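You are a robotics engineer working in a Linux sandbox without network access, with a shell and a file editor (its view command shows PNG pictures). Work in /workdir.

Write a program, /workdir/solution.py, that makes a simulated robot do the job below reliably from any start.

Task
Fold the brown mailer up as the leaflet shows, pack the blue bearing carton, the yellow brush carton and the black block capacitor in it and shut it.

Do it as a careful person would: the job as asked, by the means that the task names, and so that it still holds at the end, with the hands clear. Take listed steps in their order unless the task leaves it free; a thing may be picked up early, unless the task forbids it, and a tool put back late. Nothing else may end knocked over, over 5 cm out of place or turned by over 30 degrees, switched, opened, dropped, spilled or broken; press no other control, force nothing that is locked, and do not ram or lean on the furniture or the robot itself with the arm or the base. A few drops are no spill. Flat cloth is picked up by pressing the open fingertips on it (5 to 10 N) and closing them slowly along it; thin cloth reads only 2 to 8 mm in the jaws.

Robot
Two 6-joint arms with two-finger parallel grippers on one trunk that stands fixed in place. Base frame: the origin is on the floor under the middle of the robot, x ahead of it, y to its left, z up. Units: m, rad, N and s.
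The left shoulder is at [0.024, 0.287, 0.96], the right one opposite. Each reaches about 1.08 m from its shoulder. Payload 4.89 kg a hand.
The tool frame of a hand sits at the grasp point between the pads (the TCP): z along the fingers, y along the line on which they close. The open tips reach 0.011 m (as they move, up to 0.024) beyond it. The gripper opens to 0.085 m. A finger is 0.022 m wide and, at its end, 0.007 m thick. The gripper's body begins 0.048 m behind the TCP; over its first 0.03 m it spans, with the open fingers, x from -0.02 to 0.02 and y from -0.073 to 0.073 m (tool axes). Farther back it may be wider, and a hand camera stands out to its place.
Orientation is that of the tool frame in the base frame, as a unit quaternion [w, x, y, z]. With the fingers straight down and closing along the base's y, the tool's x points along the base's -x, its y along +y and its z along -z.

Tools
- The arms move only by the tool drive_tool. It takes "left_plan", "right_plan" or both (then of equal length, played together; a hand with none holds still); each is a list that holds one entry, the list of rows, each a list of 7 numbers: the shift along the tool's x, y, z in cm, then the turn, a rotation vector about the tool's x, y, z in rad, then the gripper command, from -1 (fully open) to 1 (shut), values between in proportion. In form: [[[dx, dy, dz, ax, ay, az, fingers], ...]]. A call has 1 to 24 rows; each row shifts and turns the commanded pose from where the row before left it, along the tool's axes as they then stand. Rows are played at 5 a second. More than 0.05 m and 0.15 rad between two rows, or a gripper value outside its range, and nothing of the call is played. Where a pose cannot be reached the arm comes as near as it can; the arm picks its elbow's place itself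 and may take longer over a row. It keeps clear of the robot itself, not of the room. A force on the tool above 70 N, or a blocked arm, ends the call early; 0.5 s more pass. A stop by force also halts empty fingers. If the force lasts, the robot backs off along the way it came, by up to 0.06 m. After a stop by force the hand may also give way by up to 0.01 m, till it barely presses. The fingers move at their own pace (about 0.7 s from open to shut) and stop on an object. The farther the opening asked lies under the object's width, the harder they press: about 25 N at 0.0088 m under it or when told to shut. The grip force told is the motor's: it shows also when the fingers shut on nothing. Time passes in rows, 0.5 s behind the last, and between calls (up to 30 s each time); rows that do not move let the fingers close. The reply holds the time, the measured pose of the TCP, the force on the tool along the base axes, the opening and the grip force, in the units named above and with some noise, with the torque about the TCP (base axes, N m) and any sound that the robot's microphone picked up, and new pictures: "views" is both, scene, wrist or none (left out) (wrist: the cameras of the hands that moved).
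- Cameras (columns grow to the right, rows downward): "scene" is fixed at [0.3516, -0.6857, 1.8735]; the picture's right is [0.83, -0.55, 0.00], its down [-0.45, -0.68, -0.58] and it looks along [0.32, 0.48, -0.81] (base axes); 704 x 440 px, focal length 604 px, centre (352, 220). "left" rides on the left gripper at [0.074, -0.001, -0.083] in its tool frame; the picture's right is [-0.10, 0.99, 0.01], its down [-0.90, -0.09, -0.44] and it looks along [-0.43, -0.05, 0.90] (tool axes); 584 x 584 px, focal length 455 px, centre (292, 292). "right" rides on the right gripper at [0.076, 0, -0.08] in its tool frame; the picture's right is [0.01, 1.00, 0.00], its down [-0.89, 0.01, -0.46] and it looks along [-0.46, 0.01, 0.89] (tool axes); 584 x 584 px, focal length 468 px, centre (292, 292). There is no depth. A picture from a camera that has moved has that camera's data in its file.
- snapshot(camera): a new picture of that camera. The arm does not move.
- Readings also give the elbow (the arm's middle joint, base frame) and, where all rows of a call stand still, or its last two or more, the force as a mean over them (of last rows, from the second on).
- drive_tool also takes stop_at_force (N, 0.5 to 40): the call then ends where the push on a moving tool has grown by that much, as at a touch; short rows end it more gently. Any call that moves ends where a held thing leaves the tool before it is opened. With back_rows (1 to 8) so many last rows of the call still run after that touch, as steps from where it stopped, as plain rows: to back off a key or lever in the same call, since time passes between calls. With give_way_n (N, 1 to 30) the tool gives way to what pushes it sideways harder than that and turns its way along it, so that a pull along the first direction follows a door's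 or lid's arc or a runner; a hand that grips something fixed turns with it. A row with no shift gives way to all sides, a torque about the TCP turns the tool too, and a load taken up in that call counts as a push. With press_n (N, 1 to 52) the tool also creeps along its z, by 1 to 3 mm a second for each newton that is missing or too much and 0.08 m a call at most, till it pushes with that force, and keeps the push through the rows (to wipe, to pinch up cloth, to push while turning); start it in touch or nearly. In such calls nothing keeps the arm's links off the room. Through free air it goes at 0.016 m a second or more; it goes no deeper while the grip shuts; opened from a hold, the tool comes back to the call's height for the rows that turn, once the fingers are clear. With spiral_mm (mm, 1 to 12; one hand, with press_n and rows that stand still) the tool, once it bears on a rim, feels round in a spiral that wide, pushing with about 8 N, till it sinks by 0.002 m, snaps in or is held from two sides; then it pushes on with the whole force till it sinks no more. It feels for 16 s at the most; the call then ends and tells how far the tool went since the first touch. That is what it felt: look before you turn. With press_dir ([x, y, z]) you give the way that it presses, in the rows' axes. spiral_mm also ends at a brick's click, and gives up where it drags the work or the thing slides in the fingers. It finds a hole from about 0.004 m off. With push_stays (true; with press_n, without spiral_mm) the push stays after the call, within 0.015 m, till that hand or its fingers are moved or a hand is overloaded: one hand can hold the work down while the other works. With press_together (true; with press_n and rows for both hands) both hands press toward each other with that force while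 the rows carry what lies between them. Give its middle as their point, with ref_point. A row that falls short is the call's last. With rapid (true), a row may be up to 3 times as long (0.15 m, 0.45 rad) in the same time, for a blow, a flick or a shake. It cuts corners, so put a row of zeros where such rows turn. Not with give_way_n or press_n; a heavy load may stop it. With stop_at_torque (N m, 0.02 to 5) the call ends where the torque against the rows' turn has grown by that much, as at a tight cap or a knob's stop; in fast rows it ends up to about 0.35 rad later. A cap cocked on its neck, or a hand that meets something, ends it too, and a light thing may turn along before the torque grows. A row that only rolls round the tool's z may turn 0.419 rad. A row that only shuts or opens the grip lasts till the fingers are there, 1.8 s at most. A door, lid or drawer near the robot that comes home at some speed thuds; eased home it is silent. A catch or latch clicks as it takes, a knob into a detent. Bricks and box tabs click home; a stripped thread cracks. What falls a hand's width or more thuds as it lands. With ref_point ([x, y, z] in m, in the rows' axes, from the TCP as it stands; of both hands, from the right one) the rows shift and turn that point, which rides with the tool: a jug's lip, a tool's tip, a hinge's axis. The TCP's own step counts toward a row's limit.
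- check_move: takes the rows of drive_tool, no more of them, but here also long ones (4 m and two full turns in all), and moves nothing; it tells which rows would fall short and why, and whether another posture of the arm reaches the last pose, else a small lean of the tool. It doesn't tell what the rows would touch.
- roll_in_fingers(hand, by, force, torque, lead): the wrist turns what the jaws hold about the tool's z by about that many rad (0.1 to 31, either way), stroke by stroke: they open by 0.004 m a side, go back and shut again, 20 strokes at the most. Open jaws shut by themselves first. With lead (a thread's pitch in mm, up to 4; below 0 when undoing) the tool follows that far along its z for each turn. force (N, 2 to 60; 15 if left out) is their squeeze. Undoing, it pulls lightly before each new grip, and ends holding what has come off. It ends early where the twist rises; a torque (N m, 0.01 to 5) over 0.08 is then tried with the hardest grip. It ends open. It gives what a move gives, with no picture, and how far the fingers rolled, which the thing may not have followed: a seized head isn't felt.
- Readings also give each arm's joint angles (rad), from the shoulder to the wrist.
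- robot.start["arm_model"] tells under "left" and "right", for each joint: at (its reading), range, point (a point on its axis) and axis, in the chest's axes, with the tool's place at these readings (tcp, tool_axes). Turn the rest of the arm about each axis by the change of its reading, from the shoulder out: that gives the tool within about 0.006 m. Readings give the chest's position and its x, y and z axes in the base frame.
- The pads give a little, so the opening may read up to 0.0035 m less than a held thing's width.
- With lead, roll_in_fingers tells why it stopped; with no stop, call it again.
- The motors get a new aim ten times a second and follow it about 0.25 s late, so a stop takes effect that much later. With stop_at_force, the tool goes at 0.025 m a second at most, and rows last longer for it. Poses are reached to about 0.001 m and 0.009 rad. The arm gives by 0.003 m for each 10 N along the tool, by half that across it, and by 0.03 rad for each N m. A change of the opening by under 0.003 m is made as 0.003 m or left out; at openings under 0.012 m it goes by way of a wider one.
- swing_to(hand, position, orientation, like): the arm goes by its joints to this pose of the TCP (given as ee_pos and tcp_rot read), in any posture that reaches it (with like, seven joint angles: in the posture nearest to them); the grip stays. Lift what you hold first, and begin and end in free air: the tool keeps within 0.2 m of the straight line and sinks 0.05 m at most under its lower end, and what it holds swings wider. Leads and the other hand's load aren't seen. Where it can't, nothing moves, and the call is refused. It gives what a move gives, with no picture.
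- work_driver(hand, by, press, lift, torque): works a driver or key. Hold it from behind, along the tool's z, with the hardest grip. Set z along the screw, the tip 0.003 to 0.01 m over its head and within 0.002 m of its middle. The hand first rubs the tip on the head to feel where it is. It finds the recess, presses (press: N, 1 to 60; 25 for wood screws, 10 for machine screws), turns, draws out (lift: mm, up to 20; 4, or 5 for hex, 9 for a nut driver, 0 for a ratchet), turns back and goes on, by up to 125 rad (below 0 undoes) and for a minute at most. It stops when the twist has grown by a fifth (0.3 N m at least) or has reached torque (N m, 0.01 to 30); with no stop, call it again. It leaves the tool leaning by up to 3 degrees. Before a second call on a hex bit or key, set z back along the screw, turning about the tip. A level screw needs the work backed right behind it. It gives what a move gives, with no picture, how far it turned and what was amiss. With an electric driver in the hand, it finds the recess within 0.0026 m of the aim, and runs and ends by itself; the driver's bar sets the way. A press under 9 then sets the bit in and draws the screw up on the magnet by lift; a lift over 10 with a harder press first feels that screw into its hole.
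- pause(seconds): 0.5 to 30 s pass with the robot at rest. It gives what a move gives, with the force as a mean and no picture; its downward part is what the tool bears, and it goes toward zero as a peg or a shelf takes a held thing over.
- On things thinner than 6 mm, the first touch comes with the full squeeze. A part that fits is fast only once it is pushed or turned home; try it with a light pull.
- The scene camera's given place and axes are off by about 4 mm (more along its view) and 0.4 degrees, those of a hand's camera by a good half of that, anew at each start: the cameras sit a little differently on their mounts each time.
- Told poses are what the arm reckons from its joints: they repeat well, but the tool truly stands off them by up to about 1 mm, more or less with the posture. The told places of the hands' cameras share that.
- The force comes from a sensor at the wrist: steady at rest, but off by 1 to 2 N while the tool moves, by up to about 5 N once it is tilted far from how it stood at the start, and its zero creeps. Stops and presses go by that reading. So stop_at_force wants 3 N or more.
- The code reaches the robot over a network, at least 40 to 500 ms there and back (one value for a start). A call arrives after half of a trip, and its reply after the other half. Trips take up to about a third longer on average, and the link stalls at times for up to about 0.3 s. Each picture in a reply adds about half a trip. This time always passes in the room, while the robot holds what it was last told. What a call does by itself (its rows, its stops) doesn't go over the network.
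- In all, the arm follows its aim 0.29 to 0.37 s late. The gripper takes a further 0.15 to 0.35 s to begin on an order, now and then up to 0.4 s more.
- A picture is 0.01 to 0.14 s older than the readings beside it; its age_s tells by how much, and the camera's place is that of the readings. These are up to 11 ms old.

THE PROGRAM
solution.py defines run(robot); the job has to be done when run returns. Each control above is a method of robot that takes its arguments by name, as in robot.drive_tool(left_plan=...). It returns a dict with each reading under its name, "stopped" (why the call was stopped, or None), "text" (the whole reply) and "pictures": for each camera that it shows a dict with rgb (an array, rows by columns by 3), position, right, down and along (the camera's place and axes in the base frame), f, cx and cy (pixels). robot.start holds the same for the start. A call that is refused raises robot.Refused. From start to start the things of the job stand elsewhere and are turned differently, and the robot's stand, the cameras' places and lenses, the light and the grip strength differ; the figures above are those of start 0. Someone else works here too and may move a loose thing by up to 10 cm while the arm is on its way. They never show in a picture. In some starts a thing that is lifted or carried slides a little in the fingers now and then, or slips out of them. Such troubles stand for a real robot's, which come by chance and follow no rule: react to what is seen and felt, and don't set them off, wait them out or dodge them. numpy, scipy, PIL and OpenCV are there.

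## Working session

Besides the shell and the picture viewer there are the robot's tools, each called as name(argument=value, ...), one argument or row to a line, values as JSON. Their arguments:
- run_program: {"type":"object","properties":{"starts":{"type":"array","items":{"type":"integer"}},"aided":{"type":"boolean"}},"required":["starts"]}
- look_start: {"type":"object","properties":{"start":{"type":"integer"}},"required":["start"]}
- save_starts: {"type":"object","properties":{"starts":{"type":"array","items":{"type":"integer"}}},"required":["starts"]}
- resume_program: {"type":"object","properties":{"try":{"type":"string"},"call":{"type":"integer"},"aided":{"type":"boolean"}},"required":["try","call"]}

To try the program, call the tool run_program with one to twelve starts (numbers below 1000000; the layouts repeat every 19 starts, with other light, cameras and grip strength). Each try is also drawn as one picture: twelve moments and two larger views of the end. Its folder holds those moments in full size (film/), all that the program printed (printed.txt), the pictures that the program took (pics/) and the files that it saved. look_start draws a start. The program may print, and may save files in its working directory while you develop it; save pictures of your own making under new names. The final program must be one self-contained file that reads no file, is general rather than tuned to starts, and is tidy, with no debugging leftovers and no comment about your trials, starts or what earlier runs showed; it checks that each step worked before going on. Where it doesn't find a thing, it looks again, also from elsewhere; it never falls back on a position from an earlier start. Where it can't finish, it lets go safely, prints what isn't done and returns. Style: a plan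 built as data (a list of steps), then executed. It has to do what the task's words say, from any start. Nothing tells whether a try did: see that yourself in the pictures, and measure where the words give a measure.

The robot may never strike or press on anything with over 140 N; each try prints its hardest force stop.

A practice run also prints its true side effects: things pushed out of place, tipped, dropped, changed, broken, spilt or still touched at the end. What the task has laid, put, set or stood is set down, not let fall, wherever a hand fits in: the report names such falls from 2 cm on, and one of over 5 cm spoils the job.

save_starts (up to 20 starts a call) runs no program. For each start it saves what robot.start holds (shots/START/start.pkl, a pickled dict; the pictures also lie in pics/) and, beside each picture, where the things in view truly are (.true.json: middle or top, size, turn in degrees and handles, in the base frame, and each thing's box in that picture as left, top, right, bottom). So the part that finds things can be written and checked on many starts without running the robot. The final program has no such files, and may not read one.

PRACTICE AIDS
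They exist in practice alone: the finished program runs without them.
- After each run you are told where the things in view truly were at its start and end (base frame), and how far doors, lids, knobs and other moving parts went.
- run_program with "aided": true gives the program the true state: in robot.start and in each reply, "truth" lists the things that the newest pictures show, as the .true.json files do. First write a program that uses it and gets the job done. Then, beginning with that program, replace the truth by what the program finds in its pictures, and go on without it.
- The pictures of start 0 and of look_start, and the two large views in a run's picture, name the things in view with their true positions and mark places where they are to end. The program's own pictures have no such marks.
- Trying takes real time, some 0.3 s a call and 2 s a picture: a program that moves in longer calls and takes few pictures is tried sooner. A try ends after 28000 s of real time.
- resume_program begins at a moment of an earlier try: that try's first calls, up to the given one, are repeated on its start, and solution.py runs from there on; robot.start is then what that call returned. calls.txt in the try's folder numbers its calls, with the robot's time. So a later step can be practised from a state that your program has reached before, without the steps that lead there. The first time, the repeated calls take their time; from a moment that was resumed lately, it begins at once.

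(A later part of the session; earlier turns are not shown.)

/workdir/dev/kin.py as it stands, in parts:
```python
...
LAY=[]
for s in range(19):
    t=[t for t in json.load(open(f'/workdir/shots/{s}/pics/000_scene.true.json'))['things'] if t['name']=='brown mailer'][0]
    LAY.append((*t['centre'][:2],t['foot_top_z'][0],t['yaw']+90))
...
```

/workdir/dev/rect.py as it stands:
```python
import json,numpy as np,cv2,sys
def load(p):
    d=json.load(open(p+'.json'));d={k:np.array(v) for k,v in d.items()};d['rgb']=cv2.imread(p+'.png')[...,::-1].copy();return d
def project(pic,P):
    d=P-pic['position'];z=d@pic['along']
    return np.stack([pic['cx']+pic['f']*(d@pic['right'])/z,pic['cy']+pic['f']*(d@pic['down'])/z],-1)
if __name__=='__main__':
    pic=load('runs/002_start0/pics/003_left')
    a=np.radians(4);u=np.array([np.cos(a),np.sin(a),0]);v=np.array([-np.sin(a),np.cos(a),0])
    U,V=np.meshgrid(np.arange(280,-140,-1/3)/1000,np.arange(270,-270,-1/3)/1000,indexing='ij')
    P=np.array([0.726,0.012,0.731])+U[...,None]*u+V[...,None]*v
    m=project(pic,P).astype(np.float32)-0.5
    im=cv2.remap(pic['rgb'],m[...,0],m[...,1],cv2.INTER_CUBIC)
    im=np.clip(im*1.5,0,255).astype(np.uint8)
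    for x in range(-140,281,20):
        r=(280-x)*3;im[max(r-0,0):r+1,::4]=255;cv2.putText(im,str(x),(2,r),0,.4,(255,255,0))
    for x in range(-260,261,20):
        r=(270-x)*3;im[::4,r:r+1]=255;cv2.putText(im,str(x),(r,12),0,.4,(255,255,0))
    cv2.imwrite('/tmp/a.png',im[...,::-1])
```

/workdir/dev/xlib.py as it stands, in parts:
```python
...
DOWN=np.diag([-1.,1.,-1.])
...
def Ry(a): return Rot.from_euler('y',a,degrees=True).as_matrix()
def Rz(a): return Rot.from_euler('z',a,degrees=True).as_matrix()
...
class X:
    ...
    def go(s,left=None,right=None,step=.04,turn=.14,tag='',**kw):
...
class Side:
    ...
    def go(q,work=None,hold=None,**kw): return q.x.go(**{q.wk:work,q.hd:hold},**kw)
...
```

run_program(
  starts=[0,1,3,8,9,12,13,16],
  aided=true,
)

```text
start 0: the program ran to its end; ended at 9 s after 5 calls; force stops 0; side effects: none; picture: runs/010_start0/film.png
truly, at the start (base frame, m): brown mailer middle [0.726, 0.012, 0.729], turned -86.0 degrees; blue bearing carton middle [0.72, -0.328, 0.745], turned 178.0 degrees; brown mailer inside top [0.73, 0.012, 0.731], turned -86.0 degrees; yellow brush carton middle [0.824, -0.337, 0.745], turned -48.0 degrees; black block capacitor middle [0.916, -0.324, 0.746], turned -79.0 degrees; brown mailer left front ear middle [0.643, 0.119, 0.729], turned to -0.0 degrees (shut 90.0, open 0.0); brown mailer left outer wall middle [0.717, 0.146, 0.729], turned to -0.0 degrees (shut 90.0, open 0.0); brown mailer left wall top middle [0.714, 0.184, 0.729], turned to -0.0 degrees (shut 90.0, open 0.0); brown mailer front wall middle [0.649, 0.007, 0.729], turned to -0.0 degrees (shut 90.0, open 0.0); brown mailer left inner wall middle [0.711, 0.222, 0.729], turned to -0.0 degrees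 (shut 90.0, open 0.0); brown mailer left back ear middle [0.793, 0.13, 0.729], turned to 0.0 degrees (shut 90.0, open 0.0); brown mailer back wall middle [0.803, 0.017, 0.729], turned to -0.0 degrees (shut 90.0, open 0.0); brown mailer right front ear middle [0.658, -0.106, 0.729], turned to -0.0 degrees (shut 90.0, open 0.0); brown mailer left lid wing middle [0.868, 0.134, 0.729], turned to 0.0 degrees (shut 90.0, open 0.0); order board middle [0.816, -0.325, 0.733], turned -95.0 degrees; brown mailer right inner wall middle [0.74, -0.198, 0.729], turned to -0.0 degrees (shut 90.0, open 0.0)
truly, at the end (base frame, m): brown mailer middle [0.726, 0.012, 0.729], turned -86.0 degrees; blue bearing carton middle [0.72, -0.328, 0.745], turned 178.0 degrees; yellow brush carton middle [0.824, -0.337, 0.745], turned -48.0 degrees; black block capacitor middle [0.916, -0.324, 0.746], turned -79.0 degrees; brown mailer left back ear middle [0.793, 0.13, 0.729], turned to 0.0 degrees (shut 90.0, open 0.0); brown mailer left lid wing middle [0.868, 0.134, 0.729], turned to 0.0 degrees (shut 90.0, open 0.0); brown mailer back wall middle [0.803, 0.017, 0.729], turned to -0.0 degrees (shut 90.0, open 0.0); brown mailer left outer wall middle [0.717, 0.146, 0.729], turned to -0.0 degrees (shut 90.0, open 0.0); brown mailer lid middle [0.878, 0.022, 0.729], turned to -0.0 degrees (shut 90.0, open 0.0); brown mailer left wall top middle [0.714, 0.184, 0.729], turned to -0.0 degrees (shut 90.0, open 0.0); brown mailer left inner wall middle [0.711, 0.222, 0.729], turned to -0.0 degrees (shut 90.0, open 0.0); brown mailer left front ear middle [0.643, 0.119, 0.729], turned to -0.0 degrees (shut 90.0, open 0.0); brown mailer tuck flap middle [0.949, 0.027, 0.729], turned to -0.0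 degrees (shut 90.0, open 0.0); brown mailer front wall middle [0.649, 0.007, 0.729], turned to -0.0 degrees (shut 90.0, open 0.0); brown mailer right back ear middle [0.808, -0.096, 0.729], turned to 0.0 degrees (shut 90.0, open 0.0); brown mailer right lid wing middle [0.883, -0.09, 0.729], turned to 0.0 degrees (shut 90.0, open 0.0)
truly, parts that move: brown mailer left front ear turns from 90 (shut) to 0 (open) degrees: -0 at the start, -0 to -0 on the way, -0 at the end; brown mailer left outer wall turns from 90 (shut) to 0 (open) degrees: -0 at the start, -0 to -0 on the way, -0 at the end; brown mailer left wall top turns from 90 (shut) to 0 (open) degrees: -0 at the start, -0 to -0 on the way, -0 at the end; brown mailer front wall turns from 90 (shut) to 0 (open) degrees: -0 at the start, -0 to -0 on the way, -0 at the end; brown mailer left inner wall turns from 90 (shut) to 0 (open) degrees: -0 at the start, -0 to -0 on the way, -0 at the end; brown mailer left back ear turns from 90 (shut) to 0 (open) degrees: 0 at the start, 0 to 0 on the way, 0 at the end; brown mailer back wall turns from 90 (shut) to 0 (open) degrees: -0 at the start, -0 to -0 on the way, -0 at the end; brown mailer right front ear turns from 90 (shut) to 0 (open) degrees: -0 at the start, -0 to -0 on the way, -0 at the end

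start 1: the program ran to its end; ended at 6 s after 5 calls; force stops 0; side effects: none; picture: runs/010_start1/film.png
truly, at the start (base frame, m): brown mailer middle [0.733, 0.088, 0.723], turned -91.0 degrees; blue bearing carton middle [0.685, -0.263, 0.739], turned 95.0 degrees; brown mailer inside top [0.737, 0.088, 0.725], turned -91.0 degrees; yellow brush carton middle [0.778, -0.247, 0.74], turned 127.0 degrees; black block capacitor middle [0.866, -0.223, 0.739], turned 167.0 degrees; brown mailer left front ear middle [0.66, 0.203, 0.723], turned to -0.0 degrees (shut 90.0, open 0.0); brown mailer front wall middle [0.656, 0.09, 0.723], turned to -0.0 degrees (shut 90.0, open 0.0); brown mailer left outer wall middle [0.736, 0.222, 0.723], turned to -0.0 degrees (shut 90.0, open 0.0); brown mailer left wall top middle [0.736, 0.261, 0.723], turned to -0.0 degrees (shut 90.0, open 0.0); order board middle [0.794, -0.237, 0.727], turned -83.0 degrees; brown mailer left inner wall middle [0.737, 0.299, 0.723], turned to -0.0 degrees (shut 90.0, open 0.0); brown mailer right front ear middle [0.656, -0.023, 0.723], turned to -0.0 degrees (shut 90.0, open 0.0); brown mailer left back ear middle [0.81, 0.2, 0.723], turned to 0.0 degrees (shut 90.0, open 0.0); brown mailer right inner wall middle [0.729, -0.122, 0.723], turned to -0.0 degrees (shut 90.0, open 0.0); brown mailer back wall middle [0.81, 0.087, 0.723], turned to -0.0 degrees (shut 90.0, open 0.0); brown mailer right outer wall middle [0.731, -0.046, 0.723], turned to -0.0 degrees (shut 90.0, open 0.0)
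truly, at the end (base frame, m): brown mailer middle [0.733, 0.088, 0.723], turned -91.0 degrees; brown mailer inside top [0.737, 0.088, 0.725], turned -91.0 degrees; black block capacitor middle [0.866, -0.223, 0.739], turned 167.0 degrees; brown mailer back wall middle [0.81, 0.087, 0.723], turned to -0.0 degrees (shut 90.0, open 0.0); brown mailer lid middle [0.886, 0.086, 0.723], turned to -0.0 degrees (shut 90.0, open 0.0); brown mailer left back ear middle [0.81, 0.2, 0.723], turned to 0.0 degrees (shut 90.0, open 0.0); brown mailer right back ear middle [0.806, -0.026, 0.723], turned to 0.0 degrees (shut 90.0, open 0.0); brown mailer left lid wing middle [0.886, 0.198, 0.723], turned to 0.0 degrees (shut 90.0, open 0.0); brown mailer left outer wall middle [0.736, 0.222, 0.723], turned to -0.0 degrees (shut 90.0, open 0.0); brown mailer front wall middle [0.656, 0.09, 0.723], turned to -0.0 degrees (shut 90.0, open 0.0); brown mailer right lid wing middle [0.881, -0.026, 0.723], turned to 0.0 degrees (shut 90.0, open 0.0); brown mailer tuck flap middle [0.957, 0.084, 0.723], turned to -0.0 degrees (shut 90.0, open 0.0); brown mailer right outer wall middle [0.731, -0.046, 0.723], turned to -0.0 degrees (shut 90.0, open 0.0); brown mailer left wall top middle [0.736, 0.261, 0.723], turned to -0.0 degrees (shut 90.0, open 0.0); brown mailer left front ear middle [0.66, 0.203, 0.723], turned to -0.0 degrees (shut 90.0, open 0.0); brown mailer right front ear middle [0.656, -0.023, 0.723], turned to -0.0 degrees (shut 90.0, open 0.0)
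truly, parts that move: brown mailer left front ear turns from 90 (shut) to 0 (open) degrees: -0 at the start, -0 to -0 on the way, -0 at the end; brown mailer front wall turns from 90 (shut) to 0 (open) degrees: -0 at the start, -0 to -0 on the way, -0 at the end; brown mailer left outer wall turns from 90 (shut) to 0 (open) degrees: -0 at the start, -0 to -0 on the way, -0 at the end; brown mailer left wall top turns from 90 (shut) to 0 (open) degrees: -0 at the start, -0 to -0 on the way, -0 at the end; brown mailer left inner wall turns from 90 (shut) to 0 (open) degrees: -0 at the start, -0 to -0 on the way, -0 at the end; brown mailer right front ear turns from 90 (shut) to 0 (open) degrees: -0 at the start, -0 to -0 on the way, -0 at the end; brown mailer left back ear turns from 90 (shut) to 0 (open) degrees: 0 at the start, 0 to 0 on the way, 0 at the end; brown mailer right inner wall turns from 90 (shut) to 0 (open) degrees: -0 at the start, -0 to -0 on the way, -0 at the end

start 3: the program ran to its end; ended at 4 s after 5 calls; force stops 0; side effects: none; picture: runs/010_start3/film.png
truly, at the start (base frame, m): brown mailer middle [0.705, 0.18, 0.726], turned -73.0 degrees; blue bearing carton middle [0.687, -0.148, 0.741], turned 148.0 degrees; brown mailer inside top [0.709, 0.181, 0.727], turned -73.0 degrees; yellow brush carton middle [0.778, -0.133, 0.742], turned 162.0 degrees; black block capacitor middle [0.871, -0.127, 0.742], turned 0.0 degrees; brown mailer left front ear middle [0.6, 0.266, 0.726], turned to -0.0 degrees (shut 90.0, open 0.0); brown mailer front wall middle [0.632, 0.157, 0.726], turned to -0.0 degrees (shut 90.0, open 0.0); brown mailer left outer wall middle [0.665, 0.308, 0.726], turned to -0.0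 degrees (shut 90.0, open 0.0); brown mailer left wall top middle [0.654, 0.345, 0.726], turned to -0.0 degrees (shut 90.0, open 0.0); brown mailer left inner wall middle [0.643, 0.381, 0.726], turned to -0.0 degrees (shut 90.0, open 0.0); brown mailer right front ear middle [0.667, 0.05, 0.726], turned to -0.0 degrees (shut 90.0, open 0.0); brown mailer left back ear middle [0.743, 0.31, 0.726], turned to 0.0 degrees (shut 90.0, open 0.0); brown mailer back wall middle [0.779, 0.203, 0.726], turned to -0.0 degrees (shut 90.0, open 0.0); brown mailer right outer wall middle [0.745, 0.052, 0.726], turned to -0.0 degrees (shut 90.0, open 0.0); brown mailer left lid wing middle [0.816, 0.332, 0.726], turned to 0.0 degrees (shut 90.0, open 0.0); brown mailer right wall top middle [0.756, 0.015, 0.726], turned to -0.0 degrees (shut 90.0, open 0.0)
truly, at the end (base frame, m): brown mailer middle [0.705, 0.18, 0.726], turned -73.0 degrees; blue bearing carton middle [0.687, -0.148, 0.741], turned 148.0 degrees; brown mailer inside top [0.709, 0.181, 0.727], turned -73.0 degrees; yellow brush carton middle [0.778, -0.133, 0.742], turned 162.0 degrees; black block capacitor middle [0.871, -0.127, 0.742], turned 0.0 degrees; brown mailer left front ear middle [0.6, 0.266, 0.726], turned to -0.0 degrees (shut 90.0, open 0.0); brown mailer left wall top middle [0.654, 0.345, 0.726], turned to -0.0 degrees (shut 90.0, open 0.0); brown mailer left outer wall middle [0.665, 0.308, 0.726], turned to -0.0 degrees (shut 90.0, open 0.0); brown mailer left inner wall middle [0.643, 0.381, 0.726], turned to -0.0 degrees (shut 90.0, open 0.0); brown mailer front wall middle [0.632, 0.157, 0.726], turned to -0.0 degrees (shut 90.0, open 0.0); brown mailer left back ear middle [0.743, 0.31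, 0.726], turned to 0.0 degrees (shut 90.0, open 0.0)
truly, parts that move: brown mailer left front ear turns from 90 (shut) to 0 (open) degrees: -0 at the start, -0 to -0 on the way, -0 at the end; brown mailer front wall turns from 90 (shut) to 0 (open) degrees: -0 at the start, -0 to -0 on the way, -0 at the end; brown mailer left outer wall turns from 90 (shut) to 0 (open) degrees: -0 at the start, -0 to -0 on the way, -0 at the end; brown mailer left wall top turns from 90 (shut) to 0 (open) degrees: -0 at the start, -0 to -0 on the way, -0 at the end; brown mailer left inner wall turns from 90 (shut) to 0 (open) degrees: -0 at the start, -0 to -0 on the way, -0 at the end; brown mailer right front ear turns from 90 (shut) to 0 (open) degrees: -0 at the start, -0 to -0 on the way, -0 at the end; brown mailer left back ear turns from 90 (shut) to 0 (open) degrees: 0 at the start, 0 to 0 on the way, 0 at the end; brown mailer back wall turns from 90 (shut) to 0 (open) degrees: -0 at the start, -0 to -0 on the way, -0 at the end
   ! ['the right forearm leant on something, up to 59 N', 'stops so far: 1', 'stopped in row 6 (right hand): the arm was blocked; the commanded pose is now the measured one']
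   ! ['the right forearm leant on something, up to 36 N', 'stops so far: 2', 'stopped in row 2 (right hand): the arm was blocked (forearm on something outside); the commanded pose is now the measured one']

start 8: the program ran to its end; ended at 6 s after 5 calls; force stops 0; side effects: none; picture: runs/010_start8/film.png
truly, at the start (base frame, m): brown mailer middle [0.782, -0.064, 0.74], turned -76.0 degrees; blue bearing carton middle [0.727, -0.359, 0.755], turned 149.0 degrees; brown mailer inside top [0.785, -0.063, 0.741], turned -76.0 degrees; yellow brush carton middle [0.796, -0.373, 0.755], turned 72.0 degrees; black block capacitor middle [0.899, -0.392, 0.755], turned -2.0 degrees; brown mailer left front ear middle [0.682, 0.028, 0.74], turned to -0.0 degrees (shut 90.0, open 0.0); brown mailer left wall top middle [0.74, 0.104, 0.74], turned to -0.0 degrees (shut 90.0, open 0.0); brown mailer left outer wall middle [0.749, 0.066, 0.74], turned to -0.0 degrees (shut 90.0, open 0.0); brown mailer left inner wall middle [0.731, 0.141, 0.74], turned to -0.0 degrees (shut 90.0, open 0.0); brown mailer front wall middle [0.707, -0.082, 0.74], turned to -0.0 degrees (shut 90.0, open 0.0); brown mailer right front ear middle [0.736, -0.191, 0.74], turned to -0.0 degrees (shut 90.0, open 0.0); order board middle [0.81, -0.375, 0.743], turned -113.0 degrees; brown mailer left back ear middle [0.828, 0.064, 0.74], turned to 0.0 degrees (shut 90.0, open 0.0); brown mailer right inner wall middle [0.832, -0.268, 0.74], turned to -0.0 degrees (shut 90.0, open 0.0); brown mailer right wall top middle [0.823, -0.231, 0.74], turned to -0.0 degrees (shut 90.0, open 0.0); brown mailer back wall middle [0.857, -0.045, 0.74], turned to -0.0 degrees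 (shut 90.0, open 0.0)
truly, at the end (base frame, m): brown mailer middle [0.782, -0.064, 0.74], turned -76.0 degrees; blue bearing carton middle [0.727, -0.359, 0.755], turned 149.0 degrees; brown mailer inside top [0.785, -0.063, 0.741], turned -76.0 degrees; yellow brush carton middle [0.796, -0.373, 0.755], turned 72.0 degrees; black block capacitor middle [0.899, -0.392, 0.755], turned -2.0 degrees; brown mailer left back ear middle [0.828, 0.064, 0.74], turned to 0.0 degrees (shut 90.0, open 0.0); brown mailer left wall top middle [0.74, 0.104, 0.74], turned to -0.0 degrees (shut 90.0, open 0.0); brown mailer left outer wall middle [0.749, 0.066, 0.74], turned to -0.0 degrees (shut 90.0, open 0.0); brown mailer left inner wall middle [0.731, 0.141, 0.74], turned to -0.0 degrees (shut 90.0, open 0.0); brown mailer left lid wing middle [0.901, 0.081, 0.74], turned to 0.0 degrees (shut 90.0, open 0.0); brown mailer left front ear middle [0.682, 0.028, 0.74], turned to -0.0 degrees (shut 90.0, open 0.0); brown mailer back wall middle [0.857, -0.045, 0.74], turned to -0.0 degrees (shut 90.0, open 0.0); brown mailer lid middle [0.93, -0.027, 0.74], turned to -0.0 degrees (shut 90.0, open 0.0); brown mailer front wall middle [0.707, -0.082, 0.74], turned to -0.0 degrees (shut 90.0, open 0.0); brown mailer tuck flap middle [0.999, -0.01, 0.74], turned to -0.0 degrees (shut 90.0, open 0.0); brown mailer right back ear middle [0.882, -0.155, 0.74], turned to 0.0 degrees (shut 90.0, open 0.0)
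truly, parts that move: brown mailer left front ear turns from 90 (shut) to 0 (open) degrees: -0 at the start, -0 to -0 on the way, -0 at the end; brown mailer left wall top turns from 90 (shut) to 0 (open) degrees: -0 at the start, -0 to -0 on the way, -0 at the end; brown mailer left outer wall turns from 90 (shut) to 0 (open) degrees: -0 at the start, -0 to -0 on the way, -0 at the end; brown mailer left inner wall turns from 90 (shut) to 0 (open) degrees: -0 at the start, -0 to -0 on the way, -0 at the end; brown mailer front wall turns from 90 (shut) to 0 (open) degrees: -0 at the start, -0 to -0 on the way, -0 at the end; brown mailer right front ear turns from 90 (shut) to 0 (open) degrees: -0 at the start, -0 to -0 on the way, -0 at the end; brown mailer left back ear turns from 90 (shut) to 0 (open) degrees: 0 at the start, 0 to 0 on the way, 0 at the end; brown mailer right inner wall turns from 90 (shut) to 0 (open) degrees: -0 at the start, -0 to -0 on the way, -0 at the end

start 9: the program ran to its end; ended at 4 s after 5 calls; force stops 0; side effects: none; picture: runs/010_start9/film.png
truly, at the start (base frame, m): brown mailer middle [0.753, 0.157, 0.74], turned -95.0 degrees; blue bearing carton middle [0.787, -0.146, 0.755], turned -163.0 degrees; brown mailer inside top [0.757, 0.156, 0.741], turned -95.0 degrees; yellow brush carton middle [0.866, -0.109, 0.754], turned -5.0 degrees; black block capacitor middle [0.965, -0.091, 0.754], turned -59.0 degrees; brown mailer left front ear middle [0.687, 0.276, 0.74], turned to -0.0 degrees (shut 90.0, open 0.0); brown mailer front wall middle [0.676, 0.163, 0.74], turned to -0.0 degrees (shut 90.0, open 0.0); brown mailer left outer wall middle [0.764, 0.29, 0.74], turned to -0.0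 degrees (shut 90.0, open 0.0); brown mailer left wall top middle [0.767, 0.329, 0.74], turned to -0.0 degrees (shut 90.0, open 0.0); brown mailer left inner wall middle [0.77, 0.367, 0.74], turned to -0.0 degrees (shut 90.0, open 0.0); brown mailer right front ear middle [0.668, 0.051, 0.74], turned to -0.0 degrees (shut 90.0, open 0.0); brown mailer left back ear middle [0.837, 0.263, 0.74], turned to 0.0 degrees (shut 90.0, open 0.0); brown mailer back wall middle [0.829, 0.15, 0.74], turned to -0.0 degrees (shut 90.0, open 0.0); brown mailer right outer wall middle [0.741, 0.023, 0.74], turned to -0.0 degrees (shut 90.0, open 0.0); brown mailer right wall top middle [0.738, -0.015, 0.74], turned to -0.0 degrees (shut 90.0, open 0.0); brown mailer right back ear middle [0.818, 0.038, 0.74], turned to 0.0 degrees (shut 90.0, open 0.0)
truly, at the end (base frame, m): brown mailer middle [0.753, 0.157, 0.74], turned -95.0 degrees; blue bearing carton middle [0.787, -0.146, 0.755], turned -163.0 degrees; brown mailer inside top [0.757, 0.156, 0.741], turned -95.0 degrees; yellow brush carton middle [0.866, -0.109, 0.754], turned -5.0 degrees; black block capacitor middle [0.965, -0.091, 0.754], turned -59.0 degrees
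truly, parts that move: brown mailer left front ear turns from 90 (shut) to 0 (open) degrees: -0 at the start, -0 to -0 on the way, -0 at the end; brown mailer front wall turns from 90 (shut) to 0 (open) degrees: -0 at the start, -0 to -0 on the way, -0 at the end; brown mailer left outer wall turns from 90 (shut) to 0 (open) degrees: -0 at the start, -0 to -0 on the way, -0 at the end; brown mailer left wall top turns from 90 (shut) to 0 (open) degrees: -0 at the start, -0 to -0 on the way, -0 at the end; brown mailer left inner wall turns from 90 (shut) to 0 (open) degrees: -0 at the start, -0 to -0 on the way, -0 at the end; brown mailer right front ear turns from 90 (shut) to 0 (open) degrees: -0 at the start, -0 to -0 on the way, -0 at the end; brown mailer left back ear turns from 90 (shut) to 0 (open) degrees: 0 at the start, 0 to 0 on the way, 0 at the end; brown mailer back wall turns from 90 (shut) to 0 (open) degrees: -0 at the start, -0 to -0 on the way, -0 at the end
   ! ['the right forearm leant on something, up to 61 N', 'stops so far: 1', 'stopped in row 9 (right hand): the arm was blocked; the commanded pose is now the measured one']
   ! ['the right forearm leant on something, up to 55 N', 'hardest press of base, trunk or arm so far: 43 N', 'stops so far: 2', 'stopped in row 2 (right hand): the arm was blocked (forearm on something outside); the commanded pose is now the measured one']

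start 12: the program ran to its end; ended at 5 s after 5 calls; force stops 0; side effects: none; picture: runs/010_start12/film.png
truly, at the start (base frame, m): brown mailer middle [0.712, 0.003, 0.73], turned -108.0 degrees; blue bearing carton middle [0.728, -0.333, 0.746], turned -34.0 degrees; brown mailer inside top [0.716, 0.001, 0.731], turned -108.0 degrees; yellow brush carton middle [0.823, -0.311, 0.746], turned -168.0 degrees; black block capacitor middle [0.891, -0.266, 0.745], turned 174.0 degrees; brown mailer left front ear middle [0.676, 0.133, 0.73], turned to -0.0 degrees (shut 90.0, open 0.0); brown mailer left outer wall middle [0.754, 0.13, 0.73], turned to -0.0 degrees (shut 90.0, open 0.0); brown mailer left wall top middle [0.766, 0.167, 0.73], turned to -0.0 degrees (shut 90.0, open 0.0); brown mailer front wall middle [0.639, 0.026, 0.73], turned to -0.0 degrees (shut 90.0, open 0.0); brown mailer left inner wall middle [0.777, 0.203, 0.73], turned to -0.0 degrees (shut 90.0, open 0.0); brown mailer left back ear middle [0.818, 0.087, 0.73], turned to 0.0 degrees (shut 90.0, open 0.0); brown mailer right front ear middle [0.606, -0.081, 0.73], turned to -0.0 degrees (shut 90.0, open 0.0); order board middle [0.815, -0.307, 0.733], turned -79.0 degrees; brown mailer back wall middle [0.786, -0.021, 0.73], turned to -0.0 degrees (shut 90.0, open 0.0); brown mailer right inner wall middle [0.647, -0.198, 0.73], turned to -0.0 degrees (shut 90.0, open 0.0); brown mailer right wall top middle [0.659, -0.162, 0.73], turned to -0.0 degrees (shut 90.0, open 0.0)
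truly, at the end (base frame, m): brown mailer middle [0.712, 0.003, 0.73], turned -108.0 degrees; blue bearing carton middle [0.728, -0.333, 0.746], turned -34.0 degrees; brown mailer inside top [0.716, 0.001, 0.731], turned -108.0 degrees; yellow brush carton middle [0.823, -0.311, 0.746], turned -168.0 degrees; black block capacitor middle [0.891, -0.266, 0.745], turned 174.0 degrees; brown mailer left back ear middle [0.818, 0.087, 0.73], turned to 0.0 degrees (shut 90.0, open 0.0); brown mailer left outer wall middle [0.754, 0.13, 0.73], turned to -0.0 degrees (shut 90.0, open 0.0); brown mailer left wall top middle [0.766, 0.167, 0.73], turned to -0.0 degrees (shut 90.0, open 0.0); brown mailer left lid wing middle [0.89, 0.063, 0.73], turned to 0.0 degrees (shut 90.0, open 0.0); brown mailer left inner wall middle [0.777, 0.203, 0.73], turned to -0.0 degrees (shut 90.0, open 0.0); brown mailer back wall middle [0.786, -0.021, 0.73], turned to -0.0 degrees (shut 90.0, open 0.0); brown mailer left front ear middle [0.676, 0.133, 0.73], turned to -0.0 degrees (shut 90.0, open 0.0); brown mailer lid middle [0.857, -0.044, 0.73], turned to -0.0 degrees (shut 90.0, open 0.0); brown mailer front wall middle [0.639, 0.026, 0.73], turned to -0.0 degrees (shut 90.0, open 0.0); brown mailer tuck flap middle [0.925, -0.067, 0.73], turned to -0.0 degrees (shut 90.0, open 0.0); brown mailer right back ear middle [0.749, -0.128, 0.73], turned to 0.0 degrees (shut 90.0, open 0.0)
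truly, parts that move: brown mailer left front ear turns from 90 (shut) to 0 (open) degrees: -0 at the start, -0 to -0 on the way, -0 at the end; brown mailer left outer wall turns from 90 (shut) to 0 (open) degrees: -0 at the start, -0 to -0 on the way, -0 at the end; brown mailer left wall top turns from 90 (shut) to 0 (open) degrees: -0 at the start, -0 to -0 on the way, -0 at the end; brown mailer front wall turns from 90 (shut) to 0 (open) degrees: -0 at the start, -0 to -0 on the way, -0 at the end; brown mailer left inner wall turns from 90 (shut) to 0 (open) degrees: -0 at the start, -0 to -0 on the way, -0 at the end; brown mailer left back ear turns from 90 (shut) to 0 (open) degrees: 0 at the start, 0 to 0 on the way, 0 at the end; brown mailer right front ear turns from 90 (shut) to 0 (open) degrees: -0 at the start, -0 to -0 on the way, -0 at the end; brown mailer back wall turns from 90 (shut) to 0 (open) degrees: -0 at the start, -0 to -0 on the way, -0 at the end

start 13: the program ran to its end; ended at 6 s after 5 calls; force stops 0; side effects: none; picture: runs/010_start13/film.png
truly, at the start (base frame, m): brown mailer middle [0.724, -0.108, 0.728], turned -119.0 degrees; blue bearing carton middle [0.707, -0.412, 0.743], turned 159.0 degrees; brown mailer inside top [0.727, -0.11, 0.729], turned -119.0 degrees; yellow brush carton middle [0.772, -0.442, 0.742], turned 162.0 degrees; black block capacitor middle [0.843, -0.415, 0.742], turned -9.0 degrees; brown mailer left front ear middle [0.713, 0.027, 0.728], turned to -0.0 degrees (shut 90.0, open 0.0); brown mailer front wall middle [0.657, -0.071, 0.728], turned to -0.0 degrees (shut 90.0, open 0.0); brown mailer left outer wall middle [0.789, 0.009, 0.728], turned to -0.0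 degrees (shut 90.0, open 0.0); brown mailer left wall top middle [0.808, 0.043, 0.728], turned to -0.0 degrees (shut 90.0, open 0.0); brown mailer left inner wall middle [0.826, 0.076, 0.728], turned to -0.0 degrees (shut 90.0, open 0.0); brown mailer right inner wall middle [0.621, -0.292, 0.728], turned to -0.0 degrees (shut 90.0, open 0.0); brown mailer left back ear middle [0.844, -0.046, 0.728], turned to 0.0 degrees (shut 90.0, open 0.0); brown mailer right wall top middle [0.64, -0.259, 0.728], turned to -0.0 degrees (shut 90.0, open 0.0); brown mailer back wall middle [0.791, -0.146, 0.728], turned to -0.0 degrees (shut 90.0, open 0.0); order board middle [0.78, -0.419, 0.731], turned -88.0 degrees; brown mailer right outer wall middle [0.659, -0.225, 0.728], turned to -0.0 degrees (shut 90.0, open 0.0)
truly, at the end (base frame, m): brown mailer middle [0.724, -0.108, 0.728], turned -119.0 degrees; blue bearing carton middle [0.707, -0.412, 0.743], turned 159.0 degrees; brown mailer inside top [0.727, -0.11, 0.729], turned -119.0 degrees; yellow brush carton middle [0.772, -0.442, 0.742], turned 162.0 degrees; black block capacitor middle [0.843, -0.415, 0.742], turned -9.0 degrees; brown mailer left inner wall middle [0.826, 0.076, 0.728], turned to -0.0 degrees (shut 90.0, open 0.0); brown mailer left wall top middle [0.808, 0.043, 0.728], turned to -0.0 degrees (shut 90.0, open 0.0); brown mailer left outer wall middle [0.789, 0.009, 0.728], turned to -0.0 degrees (shut 90.0, open 0.0); brown mailer left front ear middle [0.713, 0.027, 0.728], turned to -0.0 degrees (shut 90.0, open 0.0); brown mailer left back ear middle [0.844, -0.046, 0.728], turned to 0.0 degrees (shut 90.0, open 0.0); brown mailer left lid wing middle [0.91, -0.083, 0.728], turned to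 0.0 degrees (shut 90.0, open 0.0); brown mailer front wall middle [0.657, -0.071, 0.728], turned to -0.0 degrees (shut 90.0, open 0.0); brown mailer back wall middle [0.791, -0.146, 0.728], turned to -0.0 degrees (shut 90.0, open 0.0)
truly, parts that move: brown mailer left front ear turns from 90 (shut) to 0 (open) degrees: -0 at the start, -0 to -0 on the way, -0 at the end; brown mailer front wall turns from 90 (shut) to 0 (open) degrees: -0 at the start, -0 to -0 on the way, -0 at the end; brown mailer left outer wall turns from 90 (shut) to 0 (open) degrees: -0 at the start, -0 to -0 on the way, -0 at the end; brown mailer left wall top turns from 90 (shut) to 0 (open) degrees: -0 at the start, -0 to -0 on the way, -0 at the end; brown mailer left inner wall turns from 90 (shut) to 0 (open) degrees: -0 at the start, -0 to -0 on the way, -0 at the end; brown mailer right inner wall turns from 90 (shut) to 0 (open) degrees: -0 at the start, -0 to -0 on the way, -0 at the end; brown mailer left back ear turns from 90 (shut) to 0 (open) degrees: 0 at the start, 0 to 0 on the way, 0 at the end; brown mailer right wall top turns from 90 (shut) to 0 (open) degrees: -0 at the start, -0 to -0 on the way, -0 at the end

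start 16: the program ran to its end; ended at 7 s after 5 calls; force stops 0; side effects: none; picture: runs/010_start16/film.png
truly, at the start (base frame, m): brown mailer middle [0.767, 0.062, 0.73], turned -116.0 degrees; blue bearing carton middle [0.815, -0.211, 0.745], turned 146.0 degrees; brown mailer inside top [0.77, 0.061, 0.731], turned -116.0 degrees; yellow brush carton middle [0.9, -0.241, 0.745], turned -76.0 degrees; black block capacitor middle [0.973, -0.232, 0.745], turned 102.0 degrees; brown mailer front wall middle [0.698, 0.096, 0.73], turned to -0.0 degrees (shut 90.0, open 0.0); brown mailer left front ear middle [0.748, 0.197, 0.73], turned to -0.0 degrees (shut 90.0, open 0.0); brown mailer right front ear middle [0.65, -0.007, 0.73], turned to -0.0 degrees (shut 90.0, open 0.0); brown mailer left outer wall middle [0.825, 0.183, 0.73], turned to -0.0 degrees (shut 90.0, open 0.0); brown mailer left wall top middle [0.842, 0.218, 0.73], turned to -0.0 degrees (shut 90.0, open 0.0); brown mailer right outer wall middle [0.709, -0.058, 0.73], turned to -0.0 degrees (shut 90.0, open 0.0); brown mailer right inner wall middle [0.675, -0.128, 0.73], turned to -0.0 degrees (shut 90.0, open 0.0); brown mailer back wall middle [0.836, 0.029, 0.73], turned to -0.0 degrees (shut 90.0, open 0.0); brown mailer left inner wall middle [0.858, 0.252, 0.73], turned to -0.0 degrees (shut 90.0, open 0.0); brown mailer right wall top middle [0.692, -0.093, 0.73], turned to -0.0 degrees (shut 90.0, open 0.0); brown mailer left back ear middle [0.883, 0.132, 0.73], turned to 0.0 degrees (shut 90.0, open 0.0)
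truly, at the end (base frame, m): brown mailer middle [0.767, 0.062, 0.73], turned -116.0 degrees; brown mailer inside top [0.77, 0.061, 0.731], turned -116.0 degrees; black block capacitor middle [0.973, -0.232, 0.745], turned 102.0 degrees; brown mailer back wall middle [0.836, 0.029, 0.73], turned to -0.0 degrees (shut 90.0, open 0.0); brown mailer left outer wall middle [0.825, 0.183, 0.73], turned to -0.0 degrees (shut 90.0, open 0.0); brown mailer left back ear middle [0.883, 0.132, 0.73], turned to 0.0 degrees (shut 90.0, open 0.0); brown mailer front wall middle [0.698, 0.096, 0.73], turned to -0.0 degrees (shut 90.0, open 0.0); brown mailer left front ear middle [0.748, 0.197, 0.73], turned to -0.0 degrees (shut 90.0, open 0.0); brown mailer left wall top middle [0.842, 0.218, 0.73], turned to -0.0 degrees (shut 90.0, open 0.0); brown mailer lid middle [0.904, -0.004, 0.73], turned to -0.0 degrees (shut 90.0, open 0.0); brown mailer left lid wing middle [0.951, 0.098, 0.73], turned to 0.0 degrees (shut 90.0, open 0.0); brown mailer left inner wall middle [0.858, 0.252, 0.73], turned to -0.0 degrees (shut 90.0, open 0.0); brown mailer right back ear middle [0.786, -0.072, 0.73], turned to 0.0 degrees (shut 90.0, open 0.0); brown mailer right outer wall middle [0.709, -0.058, 0.73], turned to -0.0 degrees (shut 90.0, open 0.0); brown mailer right front ear middle [0.65, -0.007, 0.73], turned to -0.0 degrees (shut 90.0, open 0.0); brown mailer right lid wing middle [0.854, -0.104, 0.73], turned to 0.0 degrees (shut 90.0, open 0.0)
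truly, parts that move: brown mailer front wall turns from 90 (shut) to 0 (open) degrees: -0 at the start, -0 to -0 on the way, -0 at the end; brown mailer left front ear turns from 90 (shut) to 0 (open) degrees: -0 at the start, -0 to -0 on the way, -0 at the end; brown mailer right front ear turns from 90 (shut) to 0 (open) degrees: -0 at the start, -0 to -0 on the way, -0 at the end; brown mailer left outer wall turns from 90 (shut) to 0 (open) degrees: -0 at the start, -0 to -0 on the way, -0 at the end; brown mailer left wall top turns from 90 (shut) to 0 (open) degrees: -0 at the start, -0 to -0 on the way, -0 at the end; brown mailer right outer wall turns from 90 (shut) to 0 (open) degrees: -0 at the start, -0 to -0 on the way, -0 at the end; brown mailer right inner wall turns from 90 (shut) to 0 (open) degrees: -0 at the start, -0 to -0 on the way, -0 at the end; brown mailer back wall turns from 90 (shut) to 0 (open) degrees: -0 at the start, -0 to -0 on the way, -0 at the end
```

```bash
cd /workdir
python3 - <<'EOF'
import json,glob,numpy as np,cv2
rows=[]
for s in (0,1,3,8,9,12,13,16):
    th=json.load(open(f'runs/010_start{s}/things.json'))
    print(s,'; '.join(f"{n} {t.get('centre',t.get('top'))} {t.get('size','')} {t.get('yaw','')} {t.get('foot_top_z','')}" for n,t in th.items() if not n.startswith(('brown m','blue b','yellow b','black b','order'))))
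    fs=sorted(glob.glob(f'runs/010_start{s}/pics/*.png'))[3:]
    rows.append(np.vstack([cv2.resize(cv2.imread(f)[::-1,::-1],(250,250),interpolation=cv2.INTER_AREA) for f in fs]))
cv2.imwrite('/tmp/a.png',(255*(np.hstack(rows)/255.)**.7).astype(np.uint8))
EOF
```

```text
0 counter reset key [0.748, 0.62, 1.059]   ; winder crank [0.747, 0.667, 1.001]   
1 counter reset key [0.781, 0.7, 1.053]   ; winder crank [0.782, 0.747, 0.995]   
3 
8 winder crank [0.923, 0.609, 1.011]   
9 
12 counter reset key [0.841, 0.618, 1.06]   ; winder crank [0.844, 0.665, 1.001]   
13 counter reset key [0.834, 0.538, 1.058]   ; winder crank [0.837, 0.585, 0.999]   
16 counter reset key [0.806, 0.714, 1.06]   
```

View /tmp/a.png

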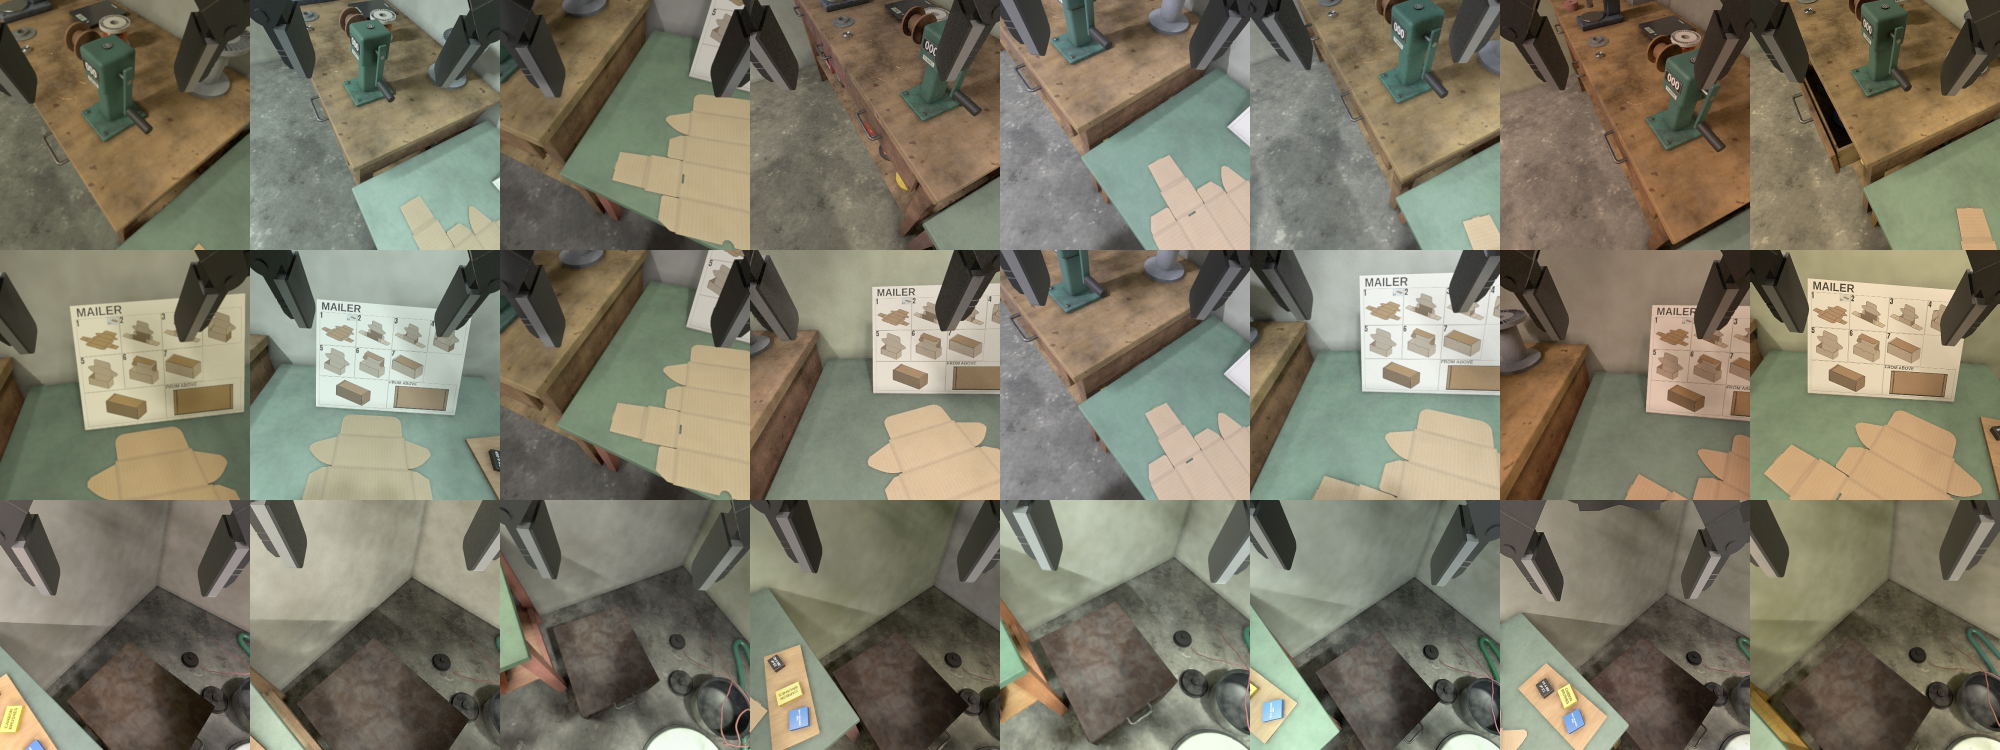

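```bash
cd /workdir; cat > dev/room.py <<'EOF'
import sys;sys.path.insert(0,'/workdir/dev')
from rect import *
from kin import LAY
def ray(pic,x,y): return pic['along']+pic['right']*(x-pic['cx'])/pic['f']+pic['down']*(y-pic['cy'])/pic['f']
def at(pic,x,y,z): d=ray(pic,x,y);return pic['position']+d*(z-pic['position'][2])/d[2]
tiles=[]
for s in range(19):
    pic=load(f'shots/{s}/pics/000_scene')
    Xs,Ys=np.meshgrid(np.arange(1.3,.5,-.004),np.arange(.8,-.7,-.004),indexing='ij')
    m=project(pic,np.stack([Xs,Ys,Xs*0+LAY[s][2]],-1)).astype(np.float32)-.5
    im=cv2.remap(pic['rgb'],m[...,0],m[...,1],cv2.INTER_LINEAR)
    im[::25,::3]=255;im[::3,::25]=255;im[:,200]=(255,255,0);cv2.putText(im,str(s),(5,20),0,.7,(255,0,0),2)
    tiles.append(im)
tiles.append(tiles[0]*0)
cv2.imwrite('/tmp/a.png',np.vstack([np.hstack(tiles[i:i+5]) for i in range(0,20,5)])[...,::-1])
print(at(load('shots/8/pics/000_scene'),667,300,.05),at(load('shots/6/pics/000_scene'),660,325,.05))
a=cv2.imread('runs/010_start9/film/'+sorted(__import__('os').listdir('runs/010_start9/film'))[-1]);b=cv2.imread('shots/17/pics/000_scene.png')
cv2.imwrite('/tmp/b.png',np.hstack([cv2.resize(a,(704,440)),b]))
EOF
python3 dev/room.py
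```

```text
[-0.12767099 -0.8966698   0.05      ] [-0.15018201 -0.6968729   0.05      ]
```

View /tmp/a.png

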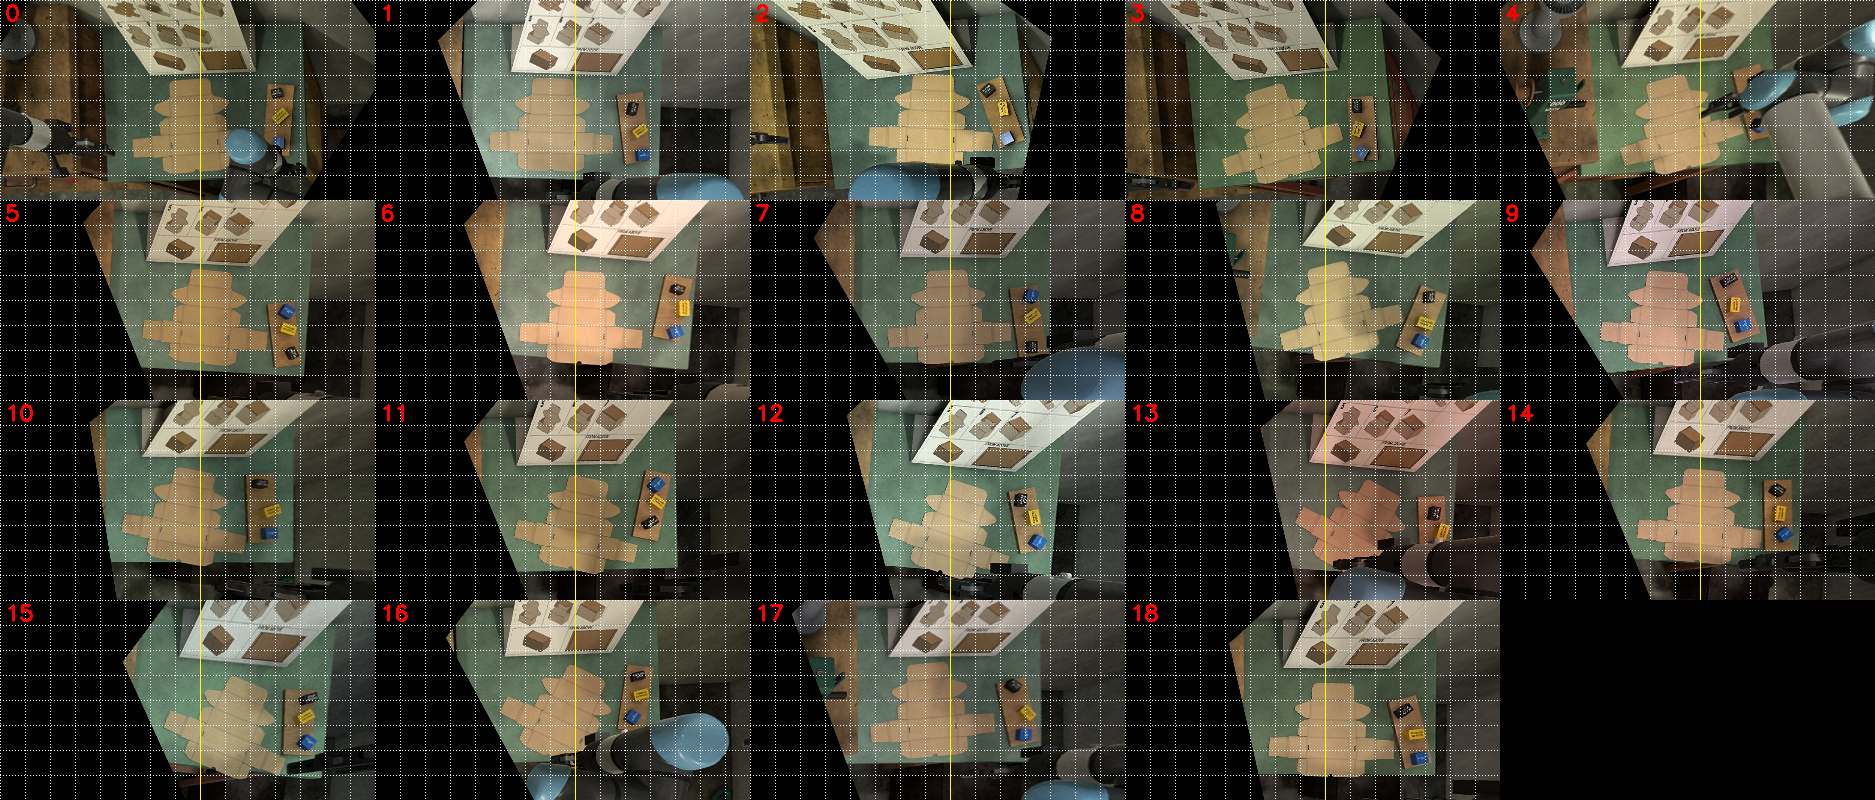

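View /tmp/b.png

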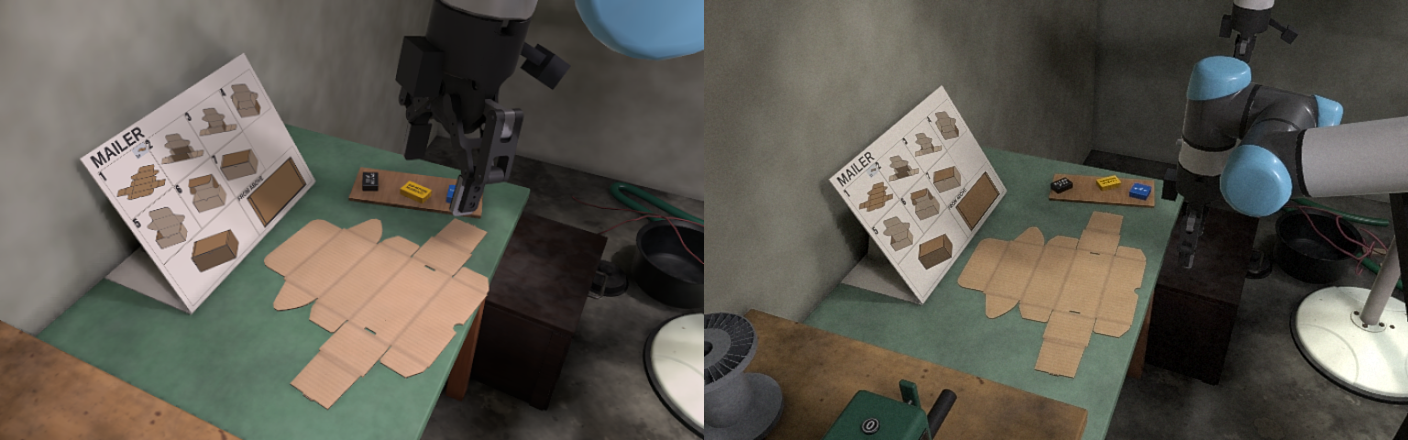

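```bash
cd /workdir; python3 -c "
import pickle
for s in range(19):
    d=pickle.load(open(f'shots/{s}/start.pkl','rb'))
    print(s,d['right_joint angles'],d['right_elbow'],d['left_joint angles'][:2],d['left_tcp_rot'] if abs(d['left_tcp_rot'][2])<.999 else '',d['right_tcp_rot'] if abs(d['right_tcp_rot'][2])<.999 else '')
"
cat > dev/e6.py <<'EOF'
import json
def run(robot):
    x=X(robot);th={}
    for p,R in(([.62,.0,1.15],Rz(-130)@Ry(-75)@DOWN),([.45,-.05,1.15],Rz(-120)@Ry(-75)@DOWN)):
        x.go((np.array(p),R,85),(np.array([.75,-.3,.9]),DOWN,85))
        for t in robot.snapshot(camera='left')['truth']: th[t['name']]=t
    print([t for n,t in th.items() if not n.startswith(('brown m','blue b','yellow b','black b','order'))])
EOF
cat dev/xlib.py dev/e6.py > solution.py
```

```text
0 [-0.293, 0.0, 0.0, 1.96, 1.958, 1.571, -0.295] [0.062, -0.4129, 1.3849] [0.264, 0.298]  
1 [-0.218, 0.161, 0.0, 1.78, 1.943, 1.571, -0.218] [0.1282, -0.4279, 1.38] [0.199, 0.08]  
2 [-0.089, 0.171, 0.0, 1.791, 1.962, 1.571, -0.089] [0.1329, -0.4191, 1.3788] [-0.002, 0.419]  
3 [-0.365, -0.539, 0.0, 2.149, 1.609, 1.571, -0.367] [-0.142, -0.3362, 1.3251] [0.124, -0.012]  
4 [-0.182, 0.155, 0.0, 1.792, 1.948, 1.571, -0.182] [0.1262, -0.4248, 1.3799] [0.115, 0.476]  
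5 [-0.241, -0.077, 0.0, 1.909, 1.833, 1.571, -0.243] [0.0301, -0.405, 1.3839] [0.309, 0.176]  
6 [-0.3, 0.206, 0.0, 1.719, 1.925, 1.571, -0.3] [0.1451, -0.4391, 1.3761] [0.372, 0.237]  
7 [-0.284, 0.225, 0.0, 1.808, 2.033, 1.571, -0.286] [0.153, -0.44, 1.3739] [0.34, 0.34]  
8 [-0.195, -0.065, 0.0, 1.939, 1.873, 1.571, -0.197] [0.0349, -0.408, 1.384] [0.426, 0.291]  
9 [0.0, -0.499, 0.0, 2.4, 1.901, 1.571, 0.0] [-0.1441, -0.413, 1.333] [0.021, 0.051]  
10 [-0.058, 0.41, 0.0, 1.553, 1.963, 1.571, -0.058] [0.229, -0.423, 1.3499] [0.213, 0.339]  
11 [-0.017, 0.054, 0.0, 1.852, 1.906, 1.571, -0.017] [0.0831, -0.413, 1.3838] [0.33, 0.183]  
12 [-0.134, 0.244, 0.0, 1.553, 1.798, 1.571, -0.134] [0.163, -0.4271, 1.372] [0.187, 0.305]  
13 [-0.396, -0.016, 0.0, 2.059, 2.046, 1.571, -0.398] [0.057, -0.411, 1.385] [0.339, 0.487]  
14 [-0.293, 0.215, 0.0, 1.574, 1.791, 1.571, -0.293] [0.1491, -0.4388, 1.3749] [0.213, 0.227]  
15 [-0.36, 0.136, 0.0, 1.822, 1.958, 1.571, -0.36] [0.1159, -0.434, 1.3809] [0.428, 0.3]  
16 [-0.087, 0.295, 0.0, 1.6, 1.897, 1.569, -0.091] [0.183, -0.4239, 1.3669] [0.22, 0.332]  
17 [-0.031, 0.045, 0.0, 1.737, 1.784, 1.571, -0.031] [0.08, -0.4141, 1.3851] [0.187, 0.213]  
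18 [-0.391, 0.073, 0.0, 1.911, 1.986, 1.571, -0.389] [0.0921, -0.4259, 1.3841] [0.26, 0.138]  
```

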